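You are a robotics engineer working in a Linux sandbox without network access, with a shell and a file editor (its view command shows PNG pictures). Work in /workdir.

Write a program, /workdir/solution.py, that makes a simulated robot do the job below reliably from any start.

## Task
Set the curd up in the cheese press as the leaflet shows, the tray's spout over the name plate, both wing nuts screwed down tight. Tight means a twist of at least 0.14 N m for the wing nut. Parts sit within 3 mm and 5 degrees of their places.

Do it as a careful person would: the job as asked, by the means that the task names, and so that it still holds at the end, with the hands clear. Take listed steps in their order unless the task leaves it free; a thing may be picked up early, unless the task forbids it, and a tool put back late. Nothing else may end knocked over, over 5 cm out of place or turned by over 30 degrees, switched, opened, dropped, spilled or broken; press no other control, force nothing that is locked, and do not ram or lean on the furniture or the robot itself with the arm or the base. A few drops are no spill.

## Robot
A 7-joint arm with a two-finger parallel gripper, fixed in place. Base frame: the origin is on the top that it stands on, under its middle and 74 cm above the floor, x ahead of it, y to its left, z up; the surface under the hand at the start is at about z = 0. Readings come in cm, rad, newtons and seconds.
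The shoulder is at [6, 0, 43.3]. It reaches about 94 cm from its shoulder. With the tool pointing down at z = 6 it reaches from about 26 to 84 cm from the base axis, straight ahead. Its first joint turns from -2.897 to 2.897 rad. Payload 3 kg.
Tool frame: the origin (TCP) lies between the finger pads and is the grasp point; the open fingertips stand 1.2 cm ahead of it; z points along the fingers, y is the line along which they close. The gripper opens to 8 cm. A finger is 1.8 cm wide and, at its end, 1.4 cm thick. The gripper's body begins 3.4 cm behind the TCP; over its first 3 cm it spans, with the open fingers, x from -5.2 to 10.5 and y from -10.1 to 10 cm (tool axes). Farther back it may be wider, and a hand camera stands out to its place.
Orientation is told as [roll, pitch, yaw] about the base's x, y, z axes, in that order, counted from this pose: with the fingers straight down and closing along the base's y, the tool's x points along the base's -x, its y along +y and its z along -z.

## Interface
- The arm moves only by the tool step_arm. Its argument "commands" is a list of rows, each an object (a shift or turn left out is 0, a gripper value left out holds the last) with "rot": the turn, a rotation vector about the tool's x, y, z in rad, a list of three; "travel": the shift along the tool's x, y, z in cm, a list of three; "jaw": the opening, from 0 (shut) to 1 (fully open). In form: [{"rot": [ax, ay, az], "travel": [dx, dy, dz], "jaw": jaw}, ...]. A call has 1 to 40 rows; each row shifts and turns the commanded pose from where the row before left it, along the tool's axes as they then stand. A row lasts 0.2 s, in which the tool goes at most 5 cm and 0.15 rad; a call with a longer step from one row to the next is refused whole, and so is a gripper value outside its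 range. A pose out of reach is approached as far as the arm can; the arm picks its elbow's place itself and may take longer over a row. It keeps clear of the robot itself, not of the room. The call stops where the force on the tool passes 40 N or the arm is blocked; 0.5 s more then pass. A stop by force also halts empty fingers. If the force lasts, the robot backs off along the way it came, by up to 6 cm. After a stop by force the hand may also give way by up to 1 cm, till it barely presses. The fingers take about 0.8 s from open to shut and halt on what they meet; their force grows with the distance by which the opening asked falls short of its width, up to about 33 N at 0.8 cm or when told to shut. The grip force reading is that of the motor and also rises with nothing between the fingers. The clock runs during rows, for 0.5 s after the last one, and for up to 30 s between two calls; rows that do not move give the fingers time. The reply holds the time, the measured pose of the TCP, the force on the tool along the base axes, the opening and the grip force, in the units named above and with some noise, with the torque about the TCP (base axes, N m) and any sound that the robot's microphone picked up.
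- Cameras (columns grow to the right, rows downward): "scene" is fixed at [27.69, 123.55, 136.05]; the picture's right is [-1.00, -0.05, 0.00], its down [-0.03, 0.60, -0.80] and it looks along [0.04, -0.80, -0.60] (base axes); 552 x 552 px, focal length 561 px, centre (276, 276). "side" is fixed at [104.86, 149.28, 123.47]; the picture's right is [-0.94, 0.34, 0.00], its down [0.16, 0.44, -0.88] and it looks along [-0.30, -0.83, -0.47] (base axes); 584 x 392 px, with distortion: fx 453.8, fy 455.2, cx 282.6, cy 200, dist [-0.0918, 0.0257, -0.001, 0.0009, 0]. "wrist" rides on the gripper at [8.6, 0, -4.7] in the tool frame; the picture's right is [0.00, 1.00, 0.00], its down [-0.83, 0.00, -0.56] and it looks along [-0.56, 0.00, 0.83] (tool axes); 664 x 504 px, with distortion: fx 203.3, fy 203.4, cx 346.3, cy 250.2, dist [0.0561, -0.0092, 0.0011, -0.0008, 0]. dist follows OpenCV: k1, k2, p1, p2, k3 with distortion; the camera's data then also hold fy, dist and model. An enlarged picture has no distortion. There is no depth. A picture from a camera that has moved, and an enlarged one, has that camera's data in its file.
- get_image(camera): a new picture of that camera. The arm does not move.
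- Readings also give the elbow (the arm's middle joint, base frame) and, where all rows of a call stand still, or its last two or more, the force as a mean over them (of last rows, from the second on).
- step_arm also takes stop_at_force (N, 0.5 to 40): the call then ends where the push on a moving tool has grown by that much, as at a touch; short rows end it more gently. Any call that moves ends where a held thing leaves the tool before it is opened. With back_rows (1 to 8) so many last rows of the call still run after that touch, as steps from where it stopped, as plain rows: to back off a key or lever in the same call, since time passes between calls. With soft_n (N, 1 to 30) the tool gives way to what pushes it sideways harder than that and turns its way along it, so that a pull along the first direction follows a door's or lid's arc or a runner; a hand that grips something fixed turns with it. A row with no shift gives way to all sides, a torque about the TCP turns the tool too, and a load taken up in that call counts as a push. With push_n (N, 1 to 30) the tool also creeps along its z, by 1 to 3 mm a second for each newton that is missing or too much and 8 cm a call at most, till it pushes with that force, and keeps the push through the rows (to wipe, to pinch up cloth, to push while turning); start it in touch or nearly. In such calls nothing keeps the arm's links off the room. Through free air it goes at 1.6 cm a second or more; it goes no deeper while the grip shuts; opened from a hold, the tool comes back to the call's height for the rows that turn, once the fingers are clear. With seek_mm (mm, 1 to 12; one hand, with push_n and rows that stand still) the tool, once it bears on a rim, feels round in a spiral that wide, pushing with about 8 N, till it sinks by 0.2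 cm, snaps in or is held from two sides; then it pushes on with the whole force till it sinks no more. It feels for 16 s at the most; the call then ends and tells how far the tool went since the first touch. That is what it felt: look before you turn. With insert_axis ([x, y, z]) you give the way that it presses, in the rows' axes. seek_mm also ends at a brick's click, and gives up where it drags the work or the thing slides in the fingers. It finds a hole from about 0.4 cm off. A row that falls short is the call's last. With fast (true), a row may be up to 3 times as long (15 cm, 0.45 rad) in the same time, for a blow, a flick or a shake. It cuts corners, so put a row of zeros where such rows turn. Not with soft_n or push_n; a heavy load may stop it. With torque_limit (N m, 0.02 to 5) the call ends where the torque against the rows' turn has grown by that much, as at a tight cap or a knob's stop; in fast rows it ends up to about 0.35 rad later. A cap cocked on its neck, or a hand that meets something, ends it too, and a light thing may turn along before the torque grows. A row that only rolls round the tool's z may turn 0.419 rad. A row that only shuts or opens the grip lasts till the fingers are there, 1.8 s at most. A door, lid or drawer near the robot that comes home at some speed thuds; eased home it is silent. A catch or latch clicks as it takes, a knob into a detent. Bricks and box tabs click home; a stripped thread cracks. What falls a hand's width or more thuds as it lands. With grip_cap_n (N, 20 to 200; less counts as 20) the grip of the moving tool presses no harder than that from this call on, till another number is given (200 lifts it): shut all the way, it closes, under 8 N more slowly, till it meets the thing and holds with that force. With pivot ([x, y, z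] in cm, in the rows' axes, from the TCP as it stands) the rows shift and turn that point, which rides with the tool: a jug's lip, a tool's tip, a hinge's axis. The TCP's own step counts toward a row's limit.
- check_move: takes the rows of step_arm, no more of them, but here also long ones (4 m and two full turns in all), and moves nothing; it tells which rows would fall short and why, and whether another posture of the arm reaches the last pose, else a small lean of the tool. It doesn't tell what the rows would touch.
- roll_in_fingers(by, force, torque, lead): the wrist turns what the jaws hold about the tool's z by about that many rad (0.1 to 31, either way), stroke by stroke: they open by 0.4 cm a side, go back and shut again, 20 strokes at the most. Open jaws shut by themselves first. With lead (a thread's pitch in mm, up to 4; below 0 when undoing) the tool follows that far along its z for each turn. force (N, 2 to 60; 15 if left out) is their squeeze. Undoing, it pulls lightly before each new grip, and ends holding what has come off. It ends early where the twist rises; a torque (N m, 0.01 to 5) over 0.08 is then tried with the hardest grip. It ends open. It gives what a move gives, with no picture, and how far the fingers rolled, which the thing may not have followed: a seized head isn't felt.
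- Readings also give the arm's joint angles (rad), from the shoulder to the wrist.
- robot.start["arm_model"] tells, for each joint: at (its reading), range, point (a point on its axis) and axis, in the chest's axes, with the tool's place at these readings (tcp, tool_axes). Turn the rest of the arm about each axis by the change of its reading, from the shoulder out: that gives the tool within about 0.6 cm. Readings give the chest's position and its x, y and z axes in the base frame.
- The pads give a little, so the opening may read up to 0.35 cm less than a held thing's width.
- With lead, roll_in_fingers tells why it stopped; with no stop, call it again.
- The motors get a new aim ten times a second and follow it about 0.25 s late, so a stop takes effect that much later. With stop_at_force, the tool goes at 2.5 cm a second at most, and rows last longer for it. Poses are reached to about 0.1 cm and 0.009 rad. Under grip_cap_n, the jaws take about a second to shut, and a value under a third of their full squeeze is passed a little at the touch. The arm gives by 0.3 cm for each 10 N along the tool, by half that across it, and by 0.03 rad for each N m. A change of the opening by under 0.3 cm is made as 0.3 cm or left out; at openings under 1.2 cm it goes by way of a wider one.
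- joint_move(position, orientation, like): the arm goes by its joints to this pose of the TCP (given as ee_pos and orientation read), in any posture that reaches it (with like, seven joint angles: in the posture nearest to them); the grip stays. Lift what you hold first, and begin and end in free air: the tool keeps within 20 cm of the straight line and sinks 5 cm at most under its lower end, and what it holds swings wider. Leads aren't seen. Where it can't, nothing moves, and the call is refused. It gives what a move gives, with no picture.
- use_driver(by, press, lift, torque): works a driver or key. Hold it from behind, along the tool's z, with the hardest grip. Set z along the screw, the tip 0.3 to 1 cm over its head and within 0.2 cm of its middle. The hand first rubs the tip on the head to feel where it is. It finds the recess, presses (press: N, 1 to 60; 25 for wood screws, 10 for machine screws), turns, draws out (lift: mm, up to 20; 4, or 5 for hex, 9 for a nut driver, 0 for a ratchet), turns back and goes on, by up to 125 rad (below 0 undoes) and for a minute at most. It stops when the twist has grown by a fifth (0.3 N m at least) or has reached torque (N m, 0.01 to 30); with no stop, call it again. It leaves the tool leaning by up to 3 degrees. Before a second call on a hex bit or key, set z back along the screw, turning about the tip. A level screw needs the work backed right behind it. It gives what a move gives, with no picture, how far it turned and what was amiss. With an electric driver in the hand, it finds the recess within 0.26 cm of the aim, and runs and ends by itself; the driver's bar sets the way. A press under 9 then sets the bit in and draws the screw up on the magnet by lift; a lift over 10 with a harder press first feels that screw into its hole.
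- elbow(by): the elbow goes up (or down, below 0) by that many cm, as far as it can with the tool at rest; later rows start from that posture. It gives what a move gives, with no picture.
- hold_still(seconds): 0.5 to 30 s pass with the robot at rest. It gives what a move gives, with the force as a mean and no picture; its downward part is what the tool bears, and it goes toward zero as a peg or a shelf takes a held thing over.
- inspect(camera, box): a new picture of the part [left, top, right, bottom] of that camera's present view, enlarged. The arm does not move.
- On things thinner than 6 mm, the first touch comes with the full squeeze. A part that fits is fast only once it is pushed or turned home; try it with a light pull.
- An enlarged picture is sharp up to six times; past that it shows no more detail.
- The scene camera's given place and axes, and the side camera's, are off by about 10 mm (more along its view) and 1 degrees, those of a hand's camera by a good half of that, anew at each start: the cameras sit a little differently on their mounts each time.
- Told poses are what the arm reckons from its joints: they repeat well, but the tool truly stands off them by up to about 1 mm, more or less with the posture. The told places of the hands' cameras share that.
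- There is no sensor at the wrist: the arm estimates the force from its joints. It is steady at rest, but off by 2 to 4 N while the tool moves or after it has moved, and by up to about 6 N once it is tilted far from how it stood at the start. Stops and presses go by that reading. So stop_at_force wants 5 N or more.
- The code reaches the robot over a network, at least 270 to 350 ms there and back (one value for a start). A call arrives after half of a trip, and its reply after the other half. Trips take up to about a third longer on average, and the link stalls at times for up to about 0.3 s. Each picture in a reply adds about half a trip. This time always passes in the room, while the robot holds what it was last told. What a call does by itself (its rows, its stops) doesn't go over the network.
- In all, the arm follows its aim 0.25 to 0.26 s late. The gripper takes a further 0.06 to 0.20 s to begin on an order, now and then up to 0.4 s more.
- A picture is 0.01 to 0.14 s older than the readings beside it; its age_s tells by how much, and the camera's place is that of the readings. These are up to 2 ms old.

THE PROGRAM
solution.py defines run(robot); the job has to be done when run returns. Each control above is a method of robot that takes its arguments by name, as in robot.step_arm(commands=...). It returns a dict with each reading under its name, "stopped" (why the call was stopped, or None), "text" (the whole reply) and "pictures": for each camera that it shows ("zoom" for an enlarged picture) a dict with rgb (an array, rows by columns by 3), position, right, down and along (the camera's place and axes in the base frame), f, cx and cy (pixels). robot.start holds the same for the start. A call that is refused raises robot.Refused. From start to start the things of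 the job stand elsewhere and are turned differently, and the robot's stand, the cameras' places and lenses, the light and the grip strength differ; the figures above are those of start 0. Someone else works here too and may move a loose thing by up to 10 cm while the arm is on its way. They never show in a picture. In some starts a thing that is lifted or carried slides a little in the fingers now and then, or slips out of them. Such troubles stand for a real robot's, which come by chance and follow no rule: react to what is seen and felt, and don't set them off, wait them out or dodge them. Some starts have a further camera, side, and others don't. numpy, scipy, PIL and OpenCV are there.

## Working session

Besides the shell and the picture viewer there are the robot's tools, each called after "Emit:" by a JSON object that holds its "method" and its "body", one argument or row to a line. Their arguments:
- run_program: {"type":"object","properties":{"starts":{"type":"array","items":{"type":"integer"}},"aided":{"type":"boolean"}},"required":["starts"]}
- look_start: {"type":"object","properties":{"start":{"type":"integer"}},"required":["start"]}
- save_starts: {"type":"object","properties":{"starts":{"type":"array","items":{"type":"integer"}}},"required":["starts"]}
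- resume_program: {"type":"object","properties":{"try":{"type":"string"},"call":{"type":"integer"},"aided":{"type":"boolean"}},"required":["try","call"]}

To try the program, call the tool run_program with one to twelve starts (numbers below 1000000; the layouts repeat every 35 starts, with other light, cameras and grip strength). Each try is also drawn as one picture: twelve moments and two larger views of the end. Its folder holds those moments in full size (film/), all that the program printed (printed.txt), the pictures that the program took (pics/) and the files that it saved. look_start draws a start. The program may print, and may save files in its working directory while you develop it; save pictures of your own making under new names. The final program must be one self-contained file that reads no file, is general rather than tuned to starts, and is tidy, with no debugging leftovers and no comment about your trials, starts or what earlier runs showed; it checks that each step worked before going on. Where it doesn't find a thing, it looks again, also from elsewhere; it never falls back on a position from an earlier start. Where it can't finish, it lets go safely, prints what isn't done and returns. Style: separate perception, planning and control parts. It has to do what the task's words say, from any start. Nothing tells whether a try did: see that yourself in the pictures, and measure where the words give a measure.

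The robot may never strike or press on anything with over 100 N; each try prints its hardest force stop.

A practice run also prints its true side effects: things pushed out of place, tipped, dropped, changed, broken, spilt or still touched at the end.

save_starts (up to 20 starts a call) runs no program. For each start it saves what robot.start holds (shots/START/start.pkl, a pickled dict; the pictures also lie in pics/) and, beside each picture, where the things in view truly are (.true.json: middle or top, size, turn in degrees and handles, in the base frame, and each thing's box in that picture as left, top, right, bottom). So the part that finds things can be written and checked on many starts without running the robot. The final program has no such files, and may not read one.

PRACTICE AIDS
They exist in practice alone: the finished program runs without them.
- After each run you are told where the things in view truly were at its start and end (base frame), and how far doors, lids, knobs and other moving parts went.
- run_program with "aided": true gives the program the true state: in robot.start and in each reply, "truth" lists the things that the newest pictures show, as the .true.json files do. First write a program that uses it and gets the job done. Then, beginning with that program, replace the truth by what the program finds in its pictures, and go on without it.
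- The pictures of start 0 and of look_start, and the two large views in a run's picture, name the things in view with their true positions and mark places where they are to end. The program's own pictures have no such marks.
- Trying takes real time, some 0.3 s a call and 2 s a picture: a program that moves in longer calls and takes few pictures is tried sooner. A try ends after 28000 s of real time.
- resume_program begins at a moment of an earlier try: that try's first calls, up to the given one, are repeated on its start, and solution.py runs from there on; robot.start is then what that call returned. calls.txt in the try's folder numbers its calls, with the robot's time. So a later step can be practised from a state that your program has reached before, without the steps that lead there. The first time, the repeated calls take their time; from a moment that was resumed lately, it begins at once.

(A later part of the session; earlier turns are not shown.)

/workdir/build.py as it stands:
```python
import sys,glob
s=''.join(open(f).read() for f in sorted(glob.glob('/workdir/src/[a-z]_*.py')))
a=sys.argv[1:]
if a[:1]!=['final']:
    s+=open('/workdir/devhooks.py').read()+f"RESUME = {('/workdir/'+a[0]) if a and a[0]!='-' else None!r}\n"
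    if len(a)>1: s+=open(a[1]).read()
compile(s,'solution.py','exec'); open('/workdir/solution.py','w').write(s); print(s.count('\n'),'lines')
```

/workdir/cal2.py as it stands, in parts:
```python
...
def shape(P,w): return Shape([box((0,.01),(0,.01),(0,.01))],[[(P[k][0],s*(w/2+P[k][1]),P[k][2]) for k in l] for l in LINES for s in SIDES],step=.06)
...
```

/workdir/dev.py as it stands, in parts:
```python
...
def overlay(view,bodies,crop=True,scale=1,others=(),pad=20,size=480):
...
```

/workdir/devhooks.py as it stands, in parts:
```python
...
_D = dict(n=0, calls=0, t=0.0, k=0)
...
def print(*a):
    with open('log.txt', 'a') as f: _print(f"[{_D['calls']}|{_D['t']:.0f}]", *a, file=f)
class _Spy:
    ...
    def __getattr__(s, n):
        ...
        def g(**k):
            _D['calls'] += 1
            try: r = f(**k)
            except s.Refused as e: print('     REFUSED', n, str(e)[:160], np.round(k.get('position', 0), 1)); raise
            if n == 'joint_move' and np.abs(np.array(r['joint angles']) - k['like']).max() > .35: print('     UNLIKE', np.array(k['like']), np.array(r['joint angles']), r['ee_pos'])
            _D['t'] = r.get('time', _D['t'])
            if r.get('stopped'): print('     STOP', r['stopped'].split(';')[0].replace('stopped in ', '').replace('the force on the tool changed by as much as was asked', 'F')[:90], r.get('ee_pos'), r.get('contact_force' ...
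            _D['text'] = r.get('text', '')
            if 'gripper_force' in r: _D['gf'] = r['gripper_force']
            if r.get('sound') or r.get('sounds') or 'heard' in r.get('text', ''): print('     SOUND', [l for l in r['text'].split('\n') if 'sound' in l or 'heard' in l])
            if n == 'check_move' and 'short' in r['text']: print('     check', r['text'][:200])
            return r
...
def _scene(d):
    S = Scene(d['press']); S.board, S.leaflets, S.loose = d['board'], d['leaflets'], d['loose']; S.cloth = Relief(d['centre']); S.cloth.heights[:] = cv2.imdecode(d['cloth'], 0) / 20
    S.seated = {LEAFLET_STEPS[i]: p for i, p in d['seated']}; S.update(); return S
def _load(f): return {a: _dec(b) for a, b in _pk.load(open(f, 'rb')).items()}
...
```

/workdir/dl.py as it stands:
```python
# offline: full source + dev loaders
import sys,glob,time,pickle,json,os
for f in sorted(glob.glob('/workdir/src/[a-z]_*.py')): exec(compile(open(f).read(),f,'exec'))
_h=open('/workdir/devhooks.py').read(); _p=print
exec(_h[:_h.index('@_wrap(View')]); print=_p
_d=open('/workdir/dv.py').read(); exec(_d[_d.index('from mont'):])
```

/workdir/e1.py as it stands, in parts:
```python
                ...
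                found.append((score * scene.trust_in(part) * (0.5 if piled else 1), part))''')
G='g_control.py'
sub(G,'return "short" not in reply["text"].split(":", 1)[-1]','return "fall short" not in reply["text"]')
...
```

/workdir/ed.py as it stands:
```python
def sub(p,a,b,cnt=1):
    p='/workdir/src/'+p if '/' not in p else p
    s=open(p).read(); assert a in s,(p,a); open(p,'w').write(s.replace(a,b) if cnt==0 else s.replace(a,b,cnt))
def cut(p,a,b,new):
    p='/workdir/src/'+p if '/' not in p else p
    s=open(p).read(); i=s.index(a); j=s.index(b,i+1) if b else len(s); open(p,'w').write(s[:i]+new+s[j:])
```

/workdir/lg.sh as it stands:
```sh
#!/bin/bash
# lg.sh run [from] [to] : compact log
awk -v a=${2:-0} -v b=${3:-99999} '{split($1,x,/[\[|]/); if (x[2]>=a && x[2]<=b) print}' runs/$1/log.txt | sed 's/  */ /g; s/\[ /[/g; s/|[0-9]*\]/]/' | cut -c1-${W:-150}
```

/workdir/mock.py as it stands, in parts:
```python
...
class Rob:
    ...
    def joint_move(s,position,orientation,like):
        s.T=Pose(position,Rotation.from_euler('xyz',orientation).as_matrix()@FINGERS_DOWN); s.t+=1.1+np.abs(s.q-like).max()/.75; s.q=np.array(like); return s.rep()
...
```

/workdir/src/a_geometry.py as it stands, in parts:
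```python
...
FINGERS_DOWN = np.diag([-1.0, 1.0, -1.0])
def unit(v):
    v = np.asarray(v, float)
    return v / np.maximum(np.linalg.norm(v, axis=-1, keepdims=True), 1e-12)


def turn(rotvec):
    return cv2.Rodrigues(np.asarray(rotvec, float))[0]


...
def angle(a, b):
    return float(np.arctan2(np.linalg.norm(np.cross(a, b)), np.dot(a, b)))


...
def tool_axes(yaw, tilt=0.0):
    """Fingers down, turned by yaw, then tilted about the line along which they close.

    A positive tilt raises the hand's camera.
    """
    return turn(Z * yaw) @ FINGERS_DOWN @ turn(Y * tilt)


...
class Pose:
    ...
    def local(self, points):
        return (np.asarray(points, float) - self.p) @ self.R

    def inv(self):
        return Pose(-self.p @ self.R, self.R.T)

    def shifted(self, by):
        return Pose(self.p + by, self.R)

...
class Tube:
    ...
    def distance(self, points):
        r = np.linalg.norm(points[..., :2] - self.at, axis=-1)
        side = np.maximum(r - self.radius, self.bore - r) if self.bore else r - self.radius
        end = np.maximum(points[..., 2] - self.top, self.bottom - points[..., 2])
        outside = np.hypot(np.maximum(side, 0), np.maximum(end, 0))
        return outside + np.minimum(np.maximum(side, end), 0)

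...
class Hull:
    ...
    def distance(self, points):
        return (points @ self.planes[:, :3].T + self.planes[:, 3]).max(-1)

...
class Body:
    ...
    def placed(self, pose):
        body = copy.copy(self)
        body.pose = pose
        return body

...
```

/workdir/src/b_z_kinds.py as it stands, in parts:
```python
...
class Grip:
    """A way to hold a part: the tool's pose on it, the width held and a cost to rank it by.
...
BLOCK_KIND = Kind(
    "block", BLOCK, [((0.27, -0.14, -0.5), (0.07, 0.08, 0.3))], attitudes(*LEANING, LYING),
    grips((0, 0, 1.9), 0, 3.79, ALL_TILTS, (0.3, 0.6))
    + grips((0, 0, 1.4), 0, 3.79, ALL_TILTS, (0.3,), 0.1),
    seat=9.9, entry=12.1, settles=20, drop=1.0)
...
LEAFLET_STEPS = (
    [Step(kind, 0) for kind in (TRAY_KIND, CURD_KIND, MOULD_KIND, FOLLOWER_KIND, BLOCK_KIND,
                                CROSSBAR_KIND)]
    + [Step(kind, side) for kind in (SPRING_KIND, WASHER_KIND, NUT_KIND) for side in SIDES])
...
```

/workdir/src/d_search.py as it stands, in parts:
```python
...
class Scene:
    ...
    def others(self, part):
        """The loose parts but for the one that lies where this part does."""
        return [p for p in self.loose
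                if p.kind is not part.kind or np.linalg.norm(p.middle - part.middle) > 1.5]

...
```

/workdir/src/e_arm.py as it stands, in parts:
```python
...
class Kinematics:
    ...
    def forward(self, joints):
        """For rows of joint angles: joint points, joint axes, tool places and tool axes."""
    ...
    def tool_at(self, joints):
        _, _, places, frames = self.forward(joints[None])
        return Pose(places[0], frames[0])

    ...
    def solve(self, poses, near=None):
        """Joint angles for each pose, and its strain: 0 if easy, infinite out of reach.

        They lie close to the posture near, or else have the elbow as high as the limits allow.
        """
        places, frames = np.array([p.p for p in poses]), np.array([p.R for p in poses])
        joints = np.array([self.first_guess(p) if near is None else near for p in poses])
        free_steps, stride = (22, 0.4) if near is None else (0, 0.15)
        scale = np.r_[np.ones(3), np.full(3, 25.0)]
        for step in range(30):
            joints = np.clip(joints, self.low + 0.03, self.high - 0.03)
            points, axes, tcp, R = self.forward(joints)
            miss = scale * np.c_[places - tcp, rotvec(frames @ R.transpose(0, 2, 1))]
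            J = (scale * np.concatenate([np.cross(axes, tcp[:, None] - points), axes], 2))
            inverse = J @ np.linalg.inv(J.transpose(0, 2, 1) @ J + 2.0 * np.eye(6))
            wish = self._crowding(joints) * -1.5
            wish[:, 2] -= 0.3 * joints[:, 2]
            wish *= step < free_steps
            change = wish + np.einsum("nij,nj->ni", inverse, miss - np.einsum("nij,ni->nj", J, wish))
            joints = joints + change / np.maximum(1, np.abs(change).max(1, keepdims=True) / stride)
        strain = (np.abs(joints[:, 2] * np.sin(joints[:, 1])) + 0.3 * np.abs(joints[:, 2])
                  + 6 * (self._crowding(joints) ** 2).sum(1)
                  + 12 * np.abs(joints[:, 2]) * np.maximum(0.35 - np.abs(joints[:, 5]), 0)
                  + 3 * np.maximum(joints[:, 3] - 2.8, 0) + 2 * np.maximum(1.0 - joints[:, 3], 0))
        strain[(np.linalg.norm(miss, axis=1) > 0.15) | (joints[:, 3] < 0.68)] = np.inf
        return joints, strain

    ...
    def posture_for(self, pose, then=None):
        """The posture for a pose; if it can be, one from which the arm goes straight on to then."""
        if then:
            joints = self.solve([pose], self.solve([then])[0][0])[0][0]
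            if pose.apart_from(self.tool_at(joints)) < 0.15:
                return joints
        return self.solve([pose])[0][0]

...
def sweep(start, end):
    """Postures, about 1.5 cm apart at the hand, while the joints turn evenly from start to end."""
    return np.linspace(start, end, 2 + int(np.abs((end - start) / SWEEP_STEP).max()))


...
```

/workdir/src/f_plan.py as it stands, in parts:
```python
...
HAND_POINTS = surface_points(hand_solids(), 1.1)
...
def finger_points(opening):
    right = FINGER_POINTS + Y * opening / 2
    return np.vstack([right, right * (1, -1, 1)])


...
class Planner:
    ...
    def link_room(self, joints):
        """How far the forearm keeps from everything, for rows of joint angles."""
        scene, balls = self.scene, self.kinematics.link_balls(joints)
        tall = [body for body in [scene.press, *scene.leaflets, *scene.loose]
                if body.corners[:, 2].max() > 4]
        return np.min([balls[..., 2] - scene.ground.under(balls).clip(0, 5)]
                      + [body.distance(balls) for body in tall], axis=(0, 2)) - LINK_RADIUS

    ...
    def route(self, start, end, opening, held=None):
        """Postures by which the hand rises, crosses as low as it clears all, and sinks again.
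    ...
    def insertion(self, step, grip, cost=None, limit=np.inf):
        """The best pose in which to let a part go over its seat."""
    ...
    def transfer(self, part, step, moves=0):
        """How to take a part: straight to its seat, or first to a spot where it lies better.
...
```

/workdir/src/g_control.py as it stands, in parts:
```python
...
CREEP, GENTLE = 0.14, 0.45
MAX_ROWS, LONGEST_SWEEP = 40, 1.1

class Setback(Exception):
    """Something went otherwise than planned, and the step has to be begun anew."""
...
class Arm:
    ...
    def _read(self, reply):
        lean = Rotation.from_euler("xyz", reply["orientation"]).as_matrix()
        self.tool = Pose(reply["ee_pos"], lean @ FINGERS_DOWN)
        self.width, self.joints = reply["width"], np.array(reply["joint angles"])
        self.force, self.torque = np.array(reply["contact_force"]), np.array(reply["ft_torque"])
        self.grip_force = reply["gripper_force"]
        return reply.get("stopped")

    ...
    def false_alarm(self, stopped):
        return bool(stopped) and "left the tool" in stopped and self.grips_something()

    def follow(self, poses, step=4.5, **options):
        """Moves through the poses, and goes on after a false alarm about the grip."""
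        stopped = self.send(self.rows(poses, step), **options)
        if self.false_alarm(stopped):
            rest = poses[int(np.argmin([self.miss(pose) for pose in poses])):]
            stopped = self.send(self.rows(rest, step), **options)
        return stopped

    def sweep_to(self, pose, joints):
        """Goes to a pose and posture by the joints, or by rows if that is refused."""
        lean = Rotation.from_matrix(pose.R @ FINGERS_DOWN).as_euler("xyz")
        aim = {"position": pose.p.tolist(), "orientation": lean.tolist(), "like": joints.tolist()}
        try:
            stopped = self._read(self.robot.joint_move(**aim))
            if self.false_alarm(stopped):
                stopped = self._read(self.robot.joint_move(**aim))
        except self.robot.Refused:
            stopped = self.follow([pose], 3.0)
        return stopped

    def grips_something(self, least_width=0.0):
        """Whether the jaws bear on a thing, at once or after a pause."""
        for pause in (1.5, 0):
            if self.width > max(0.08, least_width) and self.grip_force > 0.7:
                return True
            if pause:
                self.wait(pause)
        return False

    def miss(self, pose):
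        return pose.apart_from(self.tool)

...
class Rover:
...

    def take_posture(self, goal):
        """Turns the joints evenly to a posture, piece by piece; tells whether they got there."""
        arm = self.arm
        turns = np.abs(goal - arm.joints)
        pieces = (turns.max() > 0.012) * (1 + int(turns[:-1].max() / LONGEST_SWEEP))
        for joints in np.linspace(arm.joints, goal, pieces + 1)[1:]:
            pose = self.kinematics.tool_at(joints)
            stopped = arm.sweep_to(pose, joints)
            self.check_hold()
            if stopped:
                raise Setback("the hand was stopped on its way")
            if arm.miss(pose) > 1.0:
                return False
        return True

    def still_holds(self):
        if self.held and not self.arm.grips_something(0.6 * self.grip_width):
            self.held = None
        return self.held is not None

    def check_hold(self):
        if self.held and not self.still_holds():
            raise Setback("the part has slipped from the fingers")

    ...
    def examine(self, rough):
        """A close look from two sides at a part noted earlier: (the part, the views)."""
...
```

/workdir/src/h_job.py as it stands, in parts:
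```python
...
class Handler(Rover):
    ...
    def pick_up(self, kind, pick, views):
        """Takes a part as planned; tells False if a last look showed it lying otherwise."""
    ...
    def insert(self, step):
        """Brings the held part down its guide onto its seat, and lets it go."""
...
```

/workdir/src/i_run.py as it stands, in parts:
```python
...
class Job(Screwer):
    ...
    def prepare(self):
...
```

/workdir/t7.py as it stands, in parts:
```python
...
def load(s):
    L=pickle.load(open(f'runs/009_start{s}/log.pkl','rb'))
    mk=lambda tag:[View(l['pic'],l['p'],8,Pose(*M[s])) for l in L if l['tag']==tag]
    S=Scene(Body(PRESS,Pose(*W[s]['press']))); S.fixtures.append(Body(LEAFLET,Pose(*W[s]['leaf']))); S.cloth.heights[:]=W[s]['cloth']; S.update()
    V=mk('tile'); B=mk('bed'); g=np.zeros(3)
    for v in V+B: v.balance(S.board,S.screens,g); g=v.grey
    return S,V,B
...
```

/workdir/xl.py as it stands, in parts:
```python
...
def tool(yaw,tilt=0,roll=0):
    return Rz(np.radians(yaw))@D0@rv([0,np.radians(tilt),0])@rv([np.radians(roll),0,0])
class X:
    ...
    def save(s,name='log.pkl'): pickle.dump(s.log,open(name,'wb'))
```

```bash
cd /workdir && cat > /tmp/e.py <<'EOF'
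import sys; sys.path.insert(0,'/workdir')
from ed import *
f='/workdir/devhooks.py'
sub(f,"np.round(k.get('position', 0), 1)); raise","np.round(k.get('position', 0), 1), _D.get('q'), np.array(k.get('like', 0))); raise")
sub(f,"            _D['text'] =","            if 'joint angles' in r: _D['q'] = np.array(r['joint angles'])\n            _D['text'] =")
sub('e_arm.py',"""        for step in range(30):
            joints = np.clip(joints, self.low + 0.03, self.high - 0.03)
""","""        for step in range(30):
""")
sub('e_arm.py',"""            joints = joints + change / np.maximum(1, np.abs(change).max(1, keepdims=True) / stride)
""","""            change /= np.maximum(1, np.abs(change).max(1, keepdims=True) / stride)
            joints = np.clip(joints + change, self.low + 0.03, self.high - 0.03)
""")
EOF
python3 /tmp/e.py; cat > x_a.py <<'EOF'
def _run(s):
    r = s.arm.robot; arm = s.arm; K = s.kinematics
    print(K.low, K.high)
    rng = np.random.default_rng(1)
    def jm(q, like=True, tag=''):
        q = np.array(q, float); T = K.tool_at(q); lean = Rotation.from_matrix(T.R @ FINGERS_DOWN).as_euler('xyz'); q0 = arm.joints; t = _D['t']
        try: arm._read(r.joint_move(position=T.p.tolist(), orientation=lean.tolist(), **({'like': q.tolist()} if like else {})))
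        except r.Refused: return False
        if tag or abs(_D['t'] - t - 1.1 - np.abs(q0 - arm.joints).max() / .75) > .8: print(tag, 'ok', q0, arm.joints, round(_D['t'] - t, 1))
        return True
    arm.follow([arm.tool.shifted(15 * Z)])
    G = np.array([0.33, 0.55, 0, 2.3, 0.02, 1.0, -3.13])
    for q7 in (-2.5, -1.5, -.5, .5, 1.2, 1.8):
        jm([.33, .2, 0, 2.4, 0, .6, q7]); jm(G, tag=f'q7 {q7}'); jm([.33, .2, 0, 2.4, 0, .6, arm.joints[6]])
    n = 0
    while n < 130:
        az = rng.uniform(-.6, .4); T = Pose(np.r_[6, 0, rng.uniform(24, 40)] + rng.uniform(22, 50) * turn(Z * az)[:, 0], tool_axes(az + rng.uniform(-2.1, 3.6), rng.uniform(-.5, .9)))
        (q,), (c,) = K.solve([T])
        if c < 5:
            n += 1
            if not jm(q):
                print('   again', jm(q)); mid = (q + arm.joints) / 2; print('   halves', jm(mid), jm(q))
Job.run = _run
Job.withdraw = lambda s: None
EOF
python3 build.py - x_a.py
```

```text
2980 lines
```

Emit:
{"method": "run_program", "body": {
  "starts": [99]
}}

```text
start 99: the program ran to its end; ended at 525 s after 152 calls; force stops 0; side effects: none; picture: runs/039_start99/film.png
truly, at the start (base frame, cm): whey tray middle [35.8, 61.5, 2.3], turned -90.0 degrees; drained curd middle [29.7, 74.7, 3.6], turned 119.0 degrees; cheese mould middle [21.7, 61.8, 4.5], turned -179.0 degrees; follower disc middle [13.6, 71.2, 2.8], turned -156.0 degrees; pressure block middle [45.0, 9.3, 2.0], turned -162.0 degrees; press crossbar middle [8.9, 51.9, 1.3], turned 95.0 degrees; press spring middle [41.3, 30.9, 2.6], turned -170.0 degrees; thick washer middle [30.0, 24.5, 2.3], turned -90.0 degrees; press spring middle [44.8, 45.3, 0.8], turned -90.0 degrees; thick washer middle [30.0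, 17.5, 2.3], turned -90.0 degrees; wing nut middle [37.5, 8.5, 2.0], turned 38.0 degrees; wing nut middle [20.5, 15.5, 2.3], turned -90.0 degrees; yellow t-shirt middle [55.8, 25.5, 3.2], its own corners (two of the hem, then the upper outer ends) [[49.7, 25.2, 0.2], [55.1, 25.7, 0.1], [59.2, 15.4, 0.1], [50.8, 33.3, 0.1]], the middle of its top edge [64.1, 24.6, 0.3], 19% lying open; folded green t-shirt middle [54.5, -7.0, 3.1], turned 91.0 degrees; folded blue t-shirt middle [53.5, -7.4, 1.0], turned 89.0 degrees
truly, at the end (base frame, cm): whey tray middle [35.8, 61.5, 2.3], turned -90.0 degrees; drained curd middle [29.7, 74.7, 3.6], turned 119.0 degrees; cheese mould middle [21.7, 61.8, 4.5], turned -179.0 degrees; follower disc middle [13.6, 71.2, 2.8], turned -156.0 degrees; pressure block middle [45.0, 9.3, 2.0], turned -162.0 degrees; press crossbar middle [8.9, 51.9, 1.3], turned 95.0 degrees; press spring middle [41.3, 30.9, 2.6], turned -170.0 degrees; thick washer middle [30.0, 24.5, 2.3], turned -90.0 degrees; press spring middle [44.8, 45.3, 0.8], turned -90.0 degrees; thick washer middle [30.0, 17.5, 2.3], turned -90.0 degrees; wing nut middle [37.5, 8.5, 2.0], turned 38.0 degrees; wing nut middle [20.5, 15.5, 2.3], turned -90.0 degrees; yellow t-shirt middle [55.8, 25.5, 3.2], its own corners (two of the hem, then the upper outer ends) [[49.7, 25.2, 0.2], [55.1, 25.7, 0.1], [59.2, 15.4, 0.1], [50.8, 33.3, 0.1]], the middle of its top edge [64.1, 24.6, 0.3], 19% lying open; folded green t-shirt middle [54.5, -7.0, 3.1], turned 91.0 degrees; folded blue t-shirt middle [53.5, -7.4, 1.0], turned 89.0 degrees
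```

```bash
cd /workdir && W=230 ./lg.sh 039_start99 | sed 's/joint_move it found no way there; nothing moved//'
```

```text
[0] [-2.86 -1.73 -2.86 0.1 -2.86 -0.58 -3.65] [2.86 1.73 2.86 3.04 2.86 3.12 2.08]
[3] q7 -2.5 ok [0.33 0.2 0. 2.4 -0.01 0.6 -2.49] [0.31 0.55 0.01 2.3 0.01 1. -3.12] 1.9
[6] q7 -1.5 ok [0.31 0.2 0.02 2.4 -0.01 0.6 -1.49] [0.31 0.55 0.02 2.3 0.01 1. -3.12] 3.1
[9] q7 -0.5 ok [0.39 0.2 -0.06 2.4 0.02 0.61 -0.51] [0.32 0.55 0.01 2.3 0.01 1. -3.12] 4.6
[12] q7 0.5 ok [0.35 0.2 -0.02 2.4 -0. 0.6 0.5 ] [0.3 0.55 0.02 2.3 0. 1. -3.12] 5.9
[15] q7 1.2 ok [0.34 0.2 -0.01 2.4 0.01 0.6 1.19] [0.32 0.55 0.01 2.3 0.01 1. -3.12] 6.9
[18] q7 1.8 ok [0.36 0.2 -0.03 2.4 0.01 0.6 1.79] [0.32 0.55 0.01 2.29 0.01 1.01 -3.12] 7.6
[30] ok [0.04 -0.7 -0.04 2.85 0.12 1.18 -2.6 ] [-0.48 -0.26 -0.02 2.55 -0.07 0.69 -2.83] 2.6
[92] REFUSED  [30. -11.1 38.6] [-0.17 0.06 0.11 2.31 0.07 0.96 -2.85] [-0.46 -0.9 -0. 2.93 0.05 1.15 -2.27]
[93] REFUSED  [30. -11.1 38.6] [-0.17 0.06 0.11 2.31 0.07 0.96 -2.85] [-0.46 -0.9 -0. 2.93 0.05 1.15 -2.27]
[93] again False
[94] ok [-0.17 0.06 0.11 2.31 0.07 0.96 -2.85] [-0.29 -0.42 0.02 2.62 0.05 1.05 -2.55] 2.6
[95] REFUSED  [30. -11.1 38.6] [-0.29 -0.42 0.02 2.62 0.05 1.05 -2.55] [-0.46 -0.9 -0. 2.93 0.05 1.15 -2.27]
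[95] halves True False
[152] The press is set up, and both wing nuts are tight.
[152] END cpu 3
```

```bash
cd /workdir && W=150 ./lg.sh 038_start70 395 425; echo; W=150 ./lg.sh 038_start99 300 320;  echo; W=150 ./lg.sh 038_start99 505 530; echo; W=150 ./lg.sh 038_start102 640 665; echo; W=150 ./lg.sh 038_start104 495 515; echo;  W=150 ./lg.sh 038_start101 505 545;  sed -n 408,419p runs/038_start70/calls.txt
```

```text
[398] exam wing nut at [26.04 -8.53 2.28] axis [-0. 0. 1.] [0.75, 0.52]
[398] plan seat=True 2.2+0.2 tilt 10>10 lean 0 grip [-0.15 0. 1.54] w 1.6 cpu 0
[409] hand 0.81 d [0.04 -0.01 0.03] rot [-0.6 0. 0.1] w 1.65
[411] REFUSED joint_move it found no way there; nothing moved [40.6 -18. 30.9]
[413] REFUSED joint_move it found no way there; nothing moved [37. -4.4 33.7]
[416] REFUSED joint_move it found no way there; nothing moved [62.6 1.9 44.4]
[418] UNLIKE [0.14 0.02 -0.03 2.28 0.21 0.91 -2.12] [0.51 0.02 -0.41 2.28 0.22 0.92 -2.13] [55.93, 7.68, 34.25]
[420] hand 0.76 d [0.01 0. -0.03] rot [-0.3 -0.6 0. ] w 1.65
[420] seat shift [0.04 -0.12 0. ]
[423] STOP row 7: F [55.94, 7.61, 19.77] [0.0, 1.3, -0.4]
[423] lower True [-0.02 0.03 0.12] drop 0.0 F [0. 1.3 -0.4]
[425] STOP row 2: F [55.67, 7.74, 19.74] [-3.0, 1.6, 0.3]
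[425] thread True -0.03 [-3. 1.6 0.3] [-0.02 0.25 0.1 ]

[311] hand 0.87 d [0. 0. 0.] rot [0. 0. 0.] w 1.42
[314] REFUSED joint_move it found no way there; nothing moved [29.7 32.6 27.9]
[317] hand 0.89 d [0. 0. 0.] rot [0. 0. 0.] w 1.42
[317] seat shift [-0.14 0.12 0. ]

[506] nut -1 z 17.62 d [-0.01 -0.02 0.04] dyaw -1 sup 0.84 q [0.46 0.5 0.65 2.2 -0.54 0.6 -2.25]
[508] STEP wing nut 1 cpu 96
[514] exam wing nut at [33. 8.24 2.03] axis [0.79 0.61 -0. ] [0.85, 0.88]
[514] plan seat=False 2.5+0.4 tilt 45>39 lean 6 grip [-0.17 0.55 1.64] w 4.1 cpu 2
[522] STOP row 5: F [37.8, 8.09, 2.69] [-2.6, -3.7, 0.0]
[526] hand 0.92 d [-0.05 -0.01 0.13] rot [-0.1 0.3 -0.5] w 3.91
[528] REFUSED joint_move it found no way there; nothing moved [39.5 11.6 11.1]
[529] REROUTE at [39.37 11.29 11.17] [1.78 1.72 -1.33 2.28 1.4 1.9 2.07] to [39.52 11.6 6.1 ] [0.33 0.65 0. 2.28 0.02 0.9 -3.13] miss 5.1

[651] hand 0.92 d [0.03 0.01 0.05] rot [-0.3 0.6 0.8] w 3.94
[653] REFUSED joint_move it found no way there; nothing moved [39.4 11.6 11.2]
[656] hand 0.93 d [0.01 0. -0. ] rot [0.1 0.3 0.3] w 3.92

[495] exam washer at [24.12 1.48 2.33] axis [-0. -0. 1.] [0.92, 0.9]
[495] plan seat=True 0.9+0.5 tilt 10>10 lean 0 grip [-0.08 0. 0.69] w 2.4 cpu 1
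[506] hand 0.95 d [-0.03 -0. 0.07] rot [-0.2 0. 0. ] w 2.28
[509] REFUSED joint_move it found no way there; nothing moved [33.7 -1.7 39.2]
[515] hand 0.90 d [0.01 0. -0. ] rot [0. 0.1 -0. ] w 2.28
[515] seat shift [0.02 0.04 0. ]

[505] STEP wing nut 1 cpu 96
[511] exam wing nut at [26. -8.42 2.26] axis [-0. 0. 1.] [0.68, 0.52]
[511] plan seat=True 3.2+0.3 tilt 10>10 lean 0 grip [-0.15 0. 1.54] w 1.6 cpu 0
[523] hand 0.83 d [-0.04 0.01 0.09] rot [-0.2 -0.2 -0.1] w 1.62
[526] REFUSED joint_move it found no way there; nothing moved [26.9 16.8 26.7]
[527] REROUTE at [27.3 10.94 19. ] [2.66 0.54 -1.68 3.03 0.65 0.62 1.87] to [34.13 33. 22.1 ] [0.85 0.11 -0. 2.54 0.23 0.61 -2.49] miss 23.3
[528] REFUSED joint_move it found no way there; nothing moved [27.3 10.9 39. ]
[529] REROUTE at [27.29 10.94 19.02] [2.66 0.55 -1.68 3.03 0.66 0.62 1.87] to [34.13 33. 22.1 ] [0.85 0.11 -0. 2.54 0.23 0.61 -2.49] miss 23.3
[530] REFUSED joint_move it found no way there; nothing moved [27.3 10.9 39. ]
[531] Setback with the wing nut: the arm fell short of a pose
[532] REFUSED joint_move it found no way there; nothing moved [27.3 10.9 19. ]
[534] REFUSED joint_move it found no way there; nothing moved [31. 7.5 14.1]
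[539] hand 0.81 d [-0.02 -0. 0.01] rot [-0.1 -0.1 0. ] w 1.62
408 737.2 s step_arm
409 737.6 s inspect
410 739.5 s joint_move
411 742.8 s step_arm
412 745.4 s step_arm
413 748.4 s joint_move
414 752.1 s step_arm
415 754.5 s joint_move
416 756.2 s joint_move
417 756.6 s inspect
418 758.8 s step_arm
419 759.9 s step_arm
```

```bash
cd /workdir && ls runs/038_start99/state_*.pkl | head -20 | tr '\n' ' '; cat > x_a.py <<'EOF'
def _run(s):
    s.prepare(); r = s.arm.robot; arm = s.arm; K = s.kinematics
    part, views = s.examine([p for p in s.scene.loose if p.kind is BLOCK_KIND][0])
    assert s.pick_up(BLOCK_KIND, s.planner.transfer(part, LEAFLET_STEPS[4]).pick, views)
    rng = np.random.default_rng(1)
    def jm(q, like=True, tag=''):
        q = np.array(q, float); T = K.tool_at(q); lean = Rotation.from_matrix(T.R @ FINGERS_DOWN).as_euler('xyz'); q0 = arm.joints; t = _D['t']
        try: arm._read(r.joint_move(position=T.p.tolist(), orientation=lean.tolist(), **({'like': q.tolist()} if like else {})))
        except r.Refused: return False
        if tag or abs(_D['t'] - t - 1.1 - np.abs(q0 - arm.joints).max() / .75) > .8: print(tag, 'ok', q0, arm.joints, round(_D['t'] - t, 1))
        return True
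    arm.follow([arm.tool.shifted(20 * Z)])
    G = np.array([0.33, 0.55, 0, 2.3, 0.02, 1.0, -3.13])
    for q7 in (-.5, .5, 1.8):
        jm([.33, .2, 0, 2.4, 0, .6, q7]); jm(G, tag=f'q7 {q7}'); jm([.33, .2, 0, 2.4, 0, .6, arm.joints[6]])
    n = 0
    while n < 60:
        az = rng.uniform(-.6, .4); T = Pose(np.r_[6, 0, rng.uniform(24, 40)] + rng.uniform(22, 50) * turn(Z * az)[:, 0], tool_axes(az + rng.uniform(-2.1, 3.6), rng.uniform(-.5, .9)))
        (q,), (c,) = K.solve([T])
        if c < 5:
            n += 1
            if not jm(q):
                mid = (q + arm.joints) / 2; print('   halves', jm(mid), jm(q))
    print(arm.width)
Job.run = _run
Job.withdraw = lambda s: None
EOF
grep -m1 STEP runs/038_start99/log.txt
```

```text
runs/038_start99/state_127.pkl runs/038_start99/state_159.pkl runs/038_start99/state_195.pkl runs/038_start99/state_25.pkl runs/038_start99/state_255.pkl runs/038_start99/state_293.pkl runs/038_start99/state_330.pkl runs/038_start99/state_369.pkl runs/038_start99/state_404.pkl runs/038_start99/state_508.pkl runs/038_start99/state_58.pkl runs/038_start99/state_670.pkl runs/038_start99/state_700.pkl runs/038_start99/state_96.pkl [25|51] STEP tray 0  cpu 22
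```

```bash
cd /workdir && python3 build.py runs/038_start99/state_25.pkl x_a.py
```

```text
2982 lines
```

Emit:
{"method": "resume_program", "body": {
  "try": "038_start99",
  "call": 25
}}

```text
start 99: the program ran to its end; ended at 340 s after 92 calls; force stops 0; side effects: cp block is still touched; picture: runs/040_start99/film.png
truly, at the start (base frame, cm): whey tray middle [35.8, 61.5, 2.3], turned -90.0 degrees; drained curd middle [29.7, 74.7, 3.6], turned 119.0 degrees; cheese mould middle [21.7, 61.8, 4.5], turned -179.0 degrees; follower disc middle [13.6, 71.2, 2.8], turned -156.0 degrees; pressure block middle [45.0, 9.3, 2.0], turned -162.0 degrees; press crossbar middle [8.9, 51.9, 1.3], turned 95.0 degrees; press spring middle [41.3, 30.9, 2.6], turned -170.0 degrees; thick washer middle [30.0, 24.5, 2.3], turned -90.0 degrees; press spring middle [44.8, 45.3, 0.8], turned -90.0 degrees; thick washer middle [30.0, 17.5, 2.3], turned -90.0 degrees; wing nut middle [37.5, 8.5, 2.0], turned 38.0 degrees; wing nut middle [20.5, 15.5, 2.3], turned -90.0 degrees; yellow t-shirt middle [55.8, 25.5, 3.2], its own corners (two of the hem, then the upper outer ends) [[49.7, 25.2, 0.2], [55.1, 25.7, 0.1], [59.2, 15.4, 0.1], [50.8, 33.3, 0.1]], the middle of its top edge [64.1, 24.6, 0.3], 19% lying open; folded green t-shirt middle [54.5, -7.0, 3.1], turned 91.0 degrees; folded blue t-shirt middle [53.5, -7.4, 1.0], turned 89.0 degrees
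truly, at the end (base frame, cm): whey tray middle [35.8, 61.5, 2.3], turned -90.0 degrees; drained curd middle [29.7, 74.7, 3.6], turned 119.0 degrees; cheese mould middle [21.7, 61.8, 4.5], turned -179.0 degrees; follower disc middle [13.6, 71.2, 2.8], turned -156.0 degrees; pressure block middle [49.4, -10.8, 38.3], turned 41.0 degrees; press crossbar middle [8.9, 51.9, 1.3], turned 95.0 degrees; press spring middle [41.3, 30.9, 2.6], turned -170.0 degrees; thick washer middle [30.0, 24.5, 2.3], turned -90.0 degrees; press spring middle [44.8, 45.3, 0.8], turned -90.0 degrees; thick washer middle [30.0, 17.5, 2.3], turned -90.0 degrees; wing nut middle [37.5, 8.5, 2.0], turned 38.0 degrees; wing nut middle [20.5, 15.5, 2.3], turned -90.0 degrees; folded green t-shirt middle [54.5, -7.0, 3.1], turned 91.0 degrees; folded blue t-shirt middle [53.5, -7.4, 1.0], turned 89.0 degrees
```

```bash
cd /workdir && W=230 ./lg.sh 040_start99 | sed 's/joint_move it found no way there; nothing moved//'
```

```text
[30] exam block at [32.22 15.7 1.9 ] axis [0.02 0.37 0.93] [0.76, 0.73]
[30] plan seat=True 0.4+0.1 tilt 8>15 lean 0 grip [-0.08 0. 2.19] w 3.8 cpu 0
[41] hand 0.94 d [0.04 -0.01 0.13] rot [-0.1 -0.1 0. ] w 3.62
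[44] q7 -0.5 ok [0.3 0.2 0.03 2.4 -0.01 0.6 -0.48] [0.32 0.55 0.01 2.3 0.01 1. -3.12] 4.6
[47] q7 0.5 ok [0.36 0.2 -0.03 2.4 0.01 0.6 0.49] [0.32 0.55 0.01 2.3 0.01 1. -3.12] 6.0
[50] q7 1.8 ok [0.36 0.2 -0.03 2.4 0.01 0.6 1.8 ] [0.31 0.55 0.02 2.3 0.01 1. -3.12] 8.2
[59] REFUSED  [44.6 1.6 37.6] [0.52 -0.15 -0.05 2.88 1.35 0.14 -1.69] [-0.11 -0.04 0. 2.25 0.29 1.55 0.37]
[61] halves True True
[88] REFUSED  [40.9 -5.4 29.9] [0.09 -0.36 -0.05 2.67 0.32 1.2 -2.56] [-0.14 -0.37 0.04 2.86 -0.28 0.65 1.65]
[90] halves True True
[105] REFUSED  [51.9 -18.8 26.2] [-0.2 -0.39 0.7 2.65 -0.2 0.92 1.97] [-0.08 0.13 -0.31 2.42 0.09 0.6 2.02]
[107] ok [-0.15 -0.13 0.21 2.53 -0.05 0.76 1.99] [-0.12 0.13 -0.26 2.41 0.08 0.61 2.03] 2.6
[107] halves True True
[110] ok [-0.48 -0.68 -0.01 2.92 0.13 1.06 0.58] [-0.27 -0.09 0.02 2.48 0.39 1.25 0.49] 2.7
[117] 3.61
[117] The press is set up, and both wing nuts are tight.
[117] END cpu 5
```

```bash
cd /workdir && cat > /tmp/t.py <<'EOF'
exec(open('/workdir/dl.py').read())
K=Kinematics(pickle.load(open('runs/040_start99/start.pkl','rb'))); rng=np.random.default_rng(1); Q=[np.array([.33,.2,0,2.4,0,.6,-3.12])]
while len(Q)<61:
    az = rng.uniform(-.6, .4); T = Pose(np.r_[6, 0, rng.uniform(24, 40)] + rng.uniform(22, 50) * turn(Z * az)[:, 0], tool_axes(az + rng.uniform(-2.1, 3.6), rng.uniform(-.5, .9)))
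    (q,), (c,) = K.solve([T])
    if c<5: Q.append(q)
rows=[]
for a,b in zip(Q,Q[1:]):
    _,_,P,R=K.forward(np.linspace(a,b,41)); up=R[0].T@Z; tl=np.array([angle(r@up,Z) for r in R]); ax=np.array([angle(r[:,2],-Z) for r in R]); s=np.linspace(0,1,41)
    u=R[:,2,:]  # up in tool axes
    dev=max(angle(u[i],unit(u[0]*(1-s[i])+u[-1]*s[i])) for i in range(41))
    ref=any(np.abs(b-x).max()<.03 for x in ([-0.11,-0.04,0,2.25,0.29,1.55,0.37],[-0.14,-0.37,0.04,2.86,-0.28,0.65,1.65],[-0.08,0.13,-0.31,2.42,0.09,0.6,2.02]))
    rows.append([ref,tl.max()-tl[-1],ax.max()-max(ax[0],ax[-1]),dev,min(P[0,2],P[-1,2])-P[:,2].min(),tl[-1],tl.max()])
A=np.array(rows); print(A[A[:,0]>0]); o=A[A[:,0]==0]; print(np.sort(o,0)[-5:])
EOF
python3 /tmp/t.py
```

```text
[[1.   0.   0.   0.61 0.   1.09 1.09]
 [1.   0.35 0.   0.5  0.   0.27 0.63]
 [1.   0.   0.   0.13 0.   0.44 0.44]]
[[0.   0.1  0.   0.48 0.   0.93 0.93]
 [0.   0.12 0.   0.48 0.1  0.94 0.94]
 [0.   0.16 0.   0.5  0.21 0.99 0.99]
 [0.   0.31 0.   0.51 0.55 1.   1.  ]
 [0.   0.44 0.   0.54 0.63 1.24 1.24]]
```

```bash
cd /workdir && cat > /tmp/e.py <<'EOF'
import sys; sys.path.insert(0,'/workdir')
from ed import *
f='g_control.py'
cut(f,'    def sweep_to(','    def grips_something','''    def sweep_to(self, pose, joints):
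        """Goes to a pose and posture by the joints; tells why the arm stopped, if it did."""
        lean = Rotation.from_matrix(pose.R @ FINGERS_DOWN).as_euler("xyz")
        aim = {"position": pose.p.tolist(), "orientation": lean.tolist(), "like": joints.tolist()}
        try:
            stopped = self._read(self.robot.joint_move(**aim))
            if self.false_alarm(stopped):
                stopped = self._read(self.robot.joint_move(**aim))
        except self.robot.Refused:
            stopped = NO_WAY
        return stopped

''')
cut(f,'    def take_posture(','    def still_holds','''    def take_posture(self, goal, start=None):
        """Turns the joints evenly to a posture; tells whether they got there.

        A sweep that is long or is refused is halved, and a short one that is refused goes by rows.
        """
        arm = self.arm
        start = arm.joints if start is None else start
        turns, pose = np.abs(goal - start), self.kinematics.tool_at(goal)
        if turns.max() < 0.012:
            return True
        stopped = NO_WAY if turns[:-1].max() > LONG_SWEEP else arm.sweep_to(pose, goal)
        if stopped is NO_WAY and turns.max() > SHORT_SWEEP:
            middle = (start + goal) / 2
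            return self.take_posture(middle, start) and self.take_posture(goal, middle)
        if stopped is NO_WAY:
            stopped = arm.follow([pose], 3.0)
        self.check_hold()
        if stopped:
            raise Setback("the hand was stopped on its way")
        return arm.miss(pose) < 1.0

''')
sub(f,'MAX_ROWS, LONGEST_SWEEP = 40, 1.1','MAX_ROWS, SHORT_SWEEP, LONG_SWEEP = 40, 0.2, 1.2\nNO_WAY = "no way was found"')
EOF
python3 /tmp/e.py; W=170 ./lg.sh 038_start100 590 620; echo; W=170 ./lg.sh 038_start100 380 395; echo;  W=170 ./lg.sh 038_start103 375 390; echo; W=170 ./lg.sh 038_start98 228 241; echo; W=170 ./lg.sh 038_start98 640 999 | grep -v "REFUSED\|REROUTE"; echo; W=170 ./lg.sh 038_start104 25 200
```

```text
[590] exam wing nut at [30.13 9.92 2.23] axis [0. 0. 1.] [0.75, 0.72]
[590] plan seat=True 0.8+0.2 tilt 0>0 lean 0 grip [0. 0. 1.4] w 1.6 cpu 0
[601] hand 0.78 d [-0.04 0.02 0.13] rot [0.1 0.4 0. ] w 1.6
[606] hand 0.70 d [-0.02 0. 0. ] rot [0.1 -0.6 0.2] w 1.6
[606] seat shift [0.11 -0.01 0. ]
[612] STOP row 6: the force on the tool passed its limit at 40 N (the readings are from after the sto [34.19, 28.0, 19.91] [-0.2, -0.6, -1.4]
[612] lower True [-0.01 -0.01 0.27] drop 0.0 F [-0.2 -0.6 -1.4]
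[614] STOP row 5: F [34.08, 27.93, 19.7] [0.0, -0.5, 0.1]
[614] thread True -0.21 [0. -0.5 0.1] [0.32 0.25 0.09]

[392] STOP row 3: F [35.12, 19.37, 2.69] [1.8, -2.5, 0.3]
[394] Setback with the washer: the washer was not lifted

[376] exam washer at [24.04 1.05 2.23] axis [-0. 0. 1.] [0.83, 0.85]
[376] plan seat=True 0.6+0.5 tilt 0>0 lean 0 grip [0. 0. 0.7] w 2.4 cpu 0
[386] STOP row 3: F [40.71, -8.87, 2.64] [-1.5, -0.1, 0.2]
[388] Setback with the washer: the washer was not lifted

[229] exam crossbar at [-3.38 -17.78 1.95] axis [-0. -0. 1.] [0.64, 0.63]
[229] plan seat=True 0.6+0.2 tilt 0>0 lean 0 grip [0. 0. 1.7] w 2.4 cpu 0
[238] STOP row 3: the force on the tool passed its limit at 40 N (the readings are from after the sto [16.21, 39.89, 3.53] [-0.8, -1.8, 1.6]
[240] Setback with the crossbar: the crossbar was not lifted


[25] press [49.84 15.84 -0.01] -135.06 0.72
[25] STEP tray 0 cpu 18
[30] exam tray at [-20.03 6.76 2.28] axis [0. -0. 1.] [0.8, 0.69]
[30] plan seat=True 0.5+0.6 tilt 10>10 lean 0 grip [-4.86 3.3 2.04] w 0.3 cpu 2
[45] hand 0.81 d [-0.02 -0. 0.06] rot [-0.5 0.2 -0.2] w 0.29
[51] hand 0.80 d [0. 0.01 0.01] rot [0. -0. -0.] w 0.29
[51] Setback with the tray: the seat is not seen where it was
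[57] hand 0.59 d [-0.03 -0.01 0.06] rot [-0.6 -0.4 -0.1] w 0.29
[68] press [50.15 15.81 -0. ] -136.53 0.75
[81] SURVEY ['tra[-19. 3.]', 'cur[-33. 4.]', 'mou[-18. -10.]', 'fol[-37. -15.]', 'blo[28. 14.]', 'cro[-4. -17.]', 'spr[-8. 10.]', 'spr[21. 16.]', 'was[17. 1.]', 'was[24. 
[85] exam tray at [-18.72 2.79 2.28] axis [-0. -0. 1.] [0.76, 0.4]
[85] plan seat=True 0.2+0.3 tilt 0>0 lean 0 grip [0. 4.86 2.05] w 0.3 cpu 1
[95] hand 0.80 d [-0.14 -0.03 0.06] rot [0.1 -0. 0.2] w 0.29
[100] hand 0.74 d [-0.02 0.01 0.02] rot [0.1 -0.1 0. ] w 0.29
[100] seat shift [0.03 0.02 0. ]
[102] lower True [-0.05 -0.07 -0.05] drop 0.0 F [-1.3 0.1 0. ]
[108] seat check tray: 0.81 off [-0.04 -0.01 -0.09] tilt 0.2 ok
[108] STEP curd 0 cpu 44
[113] exam curd at [-32.83 3.57 3.58] axis [0. -0. 1.] [0.83, 0.82]
[113] plan seat=True 0.1+1.0 tilt 15>15 lean 0 grip [-0.08 0. 3.29] w 5.8 cpu 1
[120] close True 5.8 5.28 2.4
[123] hand 0.87 d [0.01 -0. 0.08] rot [-0. 0.3 0. ] w 5.28
[126] UNLIKE [0.34 0.21 -0.01 2.3 0.04 0.9 -3.07] [0.26 0.64 0.16 1.71 0.15 0.62 -0.93] [70.55, 29.48, 24.62]
[126] STOP the held thing left the tool [70.55, 29.48, 24.62] [0.3, -1.9, 1.4]
[126] SOUND ['heard: thud']
[128] Setback with the curd: the part has slipped from the fingers
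[134] press [50.12 15.82 -0.03] -136.52 0.69
[146] SURVEY ['cur[-20. 7.]', 'mou[-18. -10.]', 'fol[-37. -15.]', 'blo[28. 14.]', 'cro[-4. -17.]', 'spr[21. 16.]', 'spr[-8. 10.]', 'was[17. 1.]', 'was[24. 1.]', 'win[26. 
[150] exam curd at [-20.5 7.22 4.11] axis [-0.78 -0.63 -0. ] [0.64, 0.61]
[150] plan seat=False 2.1+0.4 tilt 30>56 lean 4 grip [0.26 0. 3.75] w 5.8 cpu 2
[158] close True 5.8 5.28 2.0
[161] hand 0.52 d [0.98 0.02 0.97] rot [-0.1 31.2 0.3] w 5.3
[166] hand 0.83 d [-0.18 -0.02 0.36] rot [-0. 9.5 -0.4] w 5.28
[174] exam curd at [-23.79 5.62 3.62] axis [-0. -0. 1.] [0.85, 0.83]
[174] plan seat=True 0.1+0.3 tilt 0>0 lean 0 grip [0. 0. 3.3] w 5.8 cpu 0
[182] STOP row 2: the held thing left the tool [71.18, 28.21, 4.47] [1.6, -1.2, -0.3]
[183] close True 5.8 5.28 1.5
[186] hand 0.83 d [0.11 -0. 0.91] rot [-0.1 0.2 0. ] w 5.3
[191] hand 0.75 d [-0. 0.01 0.49] rot [-0.1 0.1 -0.1] w 5.28
[191] seat shift [0.05 0.02 0. ]
[192] STOP row 1: the held thing left the tool [50.25, 15.87, 11.19] [0.6, 0.2, -0.1]
[194] hand 0.78 d [-0.04 -0.01 0.36] rot [0.2 -0.1 -0.1] w 5.26
[194] seat shift [-0.01 0.02 0. ]
[196] lower True [0.05 -0. -0. ] drop 0.0 F [-0.7 0.6 -0.4]
```

```bash
cd /workdir && for s in 96 97 98 99 100 101 102 103 70; do awk '/STEP curd/{f=1} /STEP mould/{f=0} f && /hand|close/' runs/038_start$s/log.txt | sed 's/  */ /g; s/\[ /[/g; s/^\[[0-9|]*\]//; s/ rot.*//' | tr '\n' ';'; echo; done; cat > /tmp/t.py <<'EOF'
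exec(open('/workdir/dl.py').read())
R='runs/038_start104/'
K=Kinematics(pickle.load(open(R+'start.pkl','rb'))); d=_load(R+'exam_30.pkl'); S=_scene(d); S.loose=S.others(d['part']); pl=Planner(K,S)
h=_load(R+'hand_45.pkl'); T=h['view'].tool; held=h['part'].placed(T.inv()@h['part'].pose); h2=_load(R+'hand_51.pkl')
put=pl.insertion(LEAFLET_STEPS[0],Grip(held.pose.inv(),.29,0,True)); G=put.tool.shifted(Z*(.41+2.2)); print(put.cost,G.p,h2['view'].tool.p,S.press.pose.local(G.p))
a=T,K.posture_for(T); b=G,K.posture_for(G,put.tool); way=[a[1]]+pl.route(a,b,.29,held)
pts=np.vstack([HAND_POINTS,finger_points(.29),held.pose(held.shape.skin)])
for p,q in zip(way,way[1:]):
    Q=sweep(p,q); _,_,P,Rr=K.forward(Q); W=pts@Rr.transpose(0,2,1)+P[:,None]; dd=S.press.distance(W); i=np.unravel_index(dd.argmin(),dd.shape)
    print(S.press.pose.local(P[-1]),q,dd.min().round(2),S.press.pose.local(W[i]),pts[i[1]],pl.link_room(Q).min().round(1))
EOF
python3 /tmp/t.py; sed -n 44,52p runs/038_start104/calls.txt; sed -n 116,161p src/b_shapes.py
```

```text
 close True 5.8 5.01 3.2; hand 0.55 d [0.06 0.01 0.33]; hand 0.50 d [0.1 0.01 0.99]; hand 0.51 d [-0.04 -0.02 0.34];
 close True 5.8 5.28 2.8; hand 0.81 d [0.02 0. 0.31]; hand 0.70 d [0.3 -0.01 1.03]; hand 0.68 d [0.03 0. 0.02];
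 close True 5.8 5.32 3.0; hand 0.60 d [-0.03 -0. 0.2 ]; hand 0.81 d [-0.03 0.01 0.21];
 close True 5.8 4.74 2.8; hand 0.45 d [0.18 -0.01 0.05]; hand 0.55 d [0.06 -0.02 0.47]; hand 0.56 d [-0.01 -0.01 0.01];
 close True 5.8 5.33 2.8; hand 0.75 d [-0.03 0.01 1.38]; hand 0.79 d [0.02 0.02 -0.02];
 close True 5.8 5.3 2.1; hand 0.87 d [-0.06 0.01 0.43]; hand 0.80 d [0.06 0. 0.16];
 close True 5.8 5.25 3.0; hand 0.87 d [-0.14 0. 0.1 ]; hand 0.80 d [0.03 -0. 0.01];
 close True 5.8 5.12 3.5; hand 0.85 d [0.01 0.01 0. ]; hand 0.71 d [0.04 -0. 0.1 ];
 close True 5.8 5.35 2.3; hand 0.82 d [-0.05 0.01 0.47]; hand 0.81 d [0.07 -0. 0.07];
0.5387972268295863 [55.61 16.94  8.38] [55.66 16.93  8.38] [-4.86  3.29  8.39]
[-24.93  11.3   14.63] [0.32 1.03 0.   1.19 0.18 1.01 1.  ] 4.04 [-15.04   3.04   7.19] [ 8.15 -9.88  1.39] 9.4
[-24.93  11.29  22.13] [ 0.32  0.9  -0.    1.23  0.18  1.1   1.02] 6.82 [-15.04   3.04  14.69] [ 8.15 -9.88  1.39] 15.4
[-4.86  3.28 22.12] [ 0.32  0.31 -0.02  2.25  0.24  0.69  0.9 ] 2.1 [-8.1  -0.18 20.29] [ 4.53 -0.41  2.89] 17.8
[-4.86  3.29  9.62] [0.29 0.61 0.03 2.18 0.3  0.45 0.82] 1.61 [-8.58  2.   15.91] [ 2.34  3.65 -6.02] 8.4
[-4.86  3.29  8.39] [0.28 0.65 0.04 2.17 0.31 0.43 0.82] 1.61 [-8.58  2.   15.91] [ 2.34  3.65 -6.02] 7.3
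44 91.9 s step_arm
45 92.3 s inspect
46 94.1 s joint_move
47 95.4 s joint_move
48 98.1 s joint_move
49 99.7 s joint_move
50 100.8 s joint_move
51 101.2 s inspect
52 103.2 s joint_move
FINGERTIP_Z, FULL_OPENING, PAD_MIDDLE = 1.2, 8.0, (0.0, 0.0, 0.35)


def finger_solids(opening):
    solids = []
    for s in SIDES:
        y = s * opening / 2
        pad = [(x, y + s * d, z) for d in (0, 1.4) for w, z in ((0.89, -0.47), (0.89, 0.95),
                                                                 (0.65, FINGERTIP_Z))
               for x in (-w, w)]
        shank = [(x, y + s * d, z) for w, ds, z in ((0.89, (0.8, 1.4), -0.45),
                                                    (1.05, (1.9, 2.6), -2.3))
                 for x in (-w, w) for d in ds]
        root = box((-1.05, 1.05), (y + s * 1.2, y + s * 2.6), (-3.5, -2.3))
        solids += [Hull(pad), Hull(shank), root]
    return solids


def hand_solids():
    lens = Pose([8.85, 0, -6.35], turn(Y * -34 * DEG))
    return [Hull([(x, y, z) for w, z in ((1.9, -3.4), (2.4, -10.5))
                  for x in (-w, w) for y in (-10.2, 10.2)]
                 + [(x, y, -10.5) for x in (-3.1, 3.1) for y in (-7, 7)]),
            box((-5.25, -2.0), (-1.75, 1.75), (-8.1, -4.4)),
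            Hull(lens(list(itertools.product((-1.25, 1.25), repeat=3)))),
            Hull([(x, y, z + d) for x, z in ((2.5, -10), (8, -7))
                  for y in (-0.6, 0.6) for d in (-0.7, 0.7)]),
            Tube(3.3, -10.5, -8.8), Tube(4.6, -27, -10.3),
            box((-3.1, 3.1), (-10, 10), (-15.5, -10.3))]


@functools.lru_cache(maxsize=None)
def hand_shape(opening):
    return Shape(finger_solids(opening) + hand_solids()[:2])


def open_fingers_shape(sides):
    """The edges that the hand's camera sees of the fully open fingers."""
    edges = [((0.849, 0.963, -0.38), (0.839, 0.968, 0.95)), ((0.8, 0.823, -0.489), (-0.9, 0.821, -0.49)),
             ((0.847, 1.461, -0.39), (0.832, 1.457, 0.95)), ((0.695, 0.15, 1.178), (0.72, 1.25, 1.174)),
             ((-0.935, 0.1, -0.434), (-0.941, 0.72, -0.447)), ((0.826, 0.1, -0.439), (0.834, 0.75, -0.447)),
             ((-0.951, 0.855, -0.565), (-1.056, 1.574, -1.809)),
             ((0.848, 1.566, -0.444), (1.004, 2.231, -1.683)),
             ((0.865, 0.851, -0.56), (0.953, 1.588, -1.807))]
    cores = [box((-0.7, 0.7), (s * 4.1, s * 5.3), (-0.3, 1.0)) for s in sides]
    return Shape(cores, [(np.array(e) + 4 * Y) * (1, s, 1) for e in edges for s in sides], step=0.06)
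```

```bash
cd /workdir && cat > /tmp/t.py <<'EOF'
exec(open('/workdir/dl.py').read())
R='runs/038_start104/'
d=_load(R+'exam_30.pkl'); S=_scene(d); h=_load(R+'hand_45.pkl'); h2=_load(R+'hand_51.pkl')
V=d['views']+[h['view'],h2['view']]
Image.fromarray(np.vstack([np.hstack([overlay(v,[S.press],crop=False,size=640) for v in V[k:k+2]]) for k in (0,2)])).save('/tmp/a.png')
EOF
python3 /tmp/t.py; sed -n 30,45p runs/038_start104/calls.txt | tr '\n' ';'
```

```text
30 61.7 s inspect;31 68.4 s step_arm;32 69.8 s joint_move;33 73.6 s joint_move;34 77.4 s joint_move;35 78.9 s joint_move;36 80.1 s joint_move;37 80.5 s check_move;38 80.9 s inspect;39 82.7 s step_arm;40 85.1 s step_arm;41 87.4 s step_arm;42 88.8 s step_arm;43 90.4 s step_arm;44 91.9 s step_arm;45 92.3 s inspect;
```

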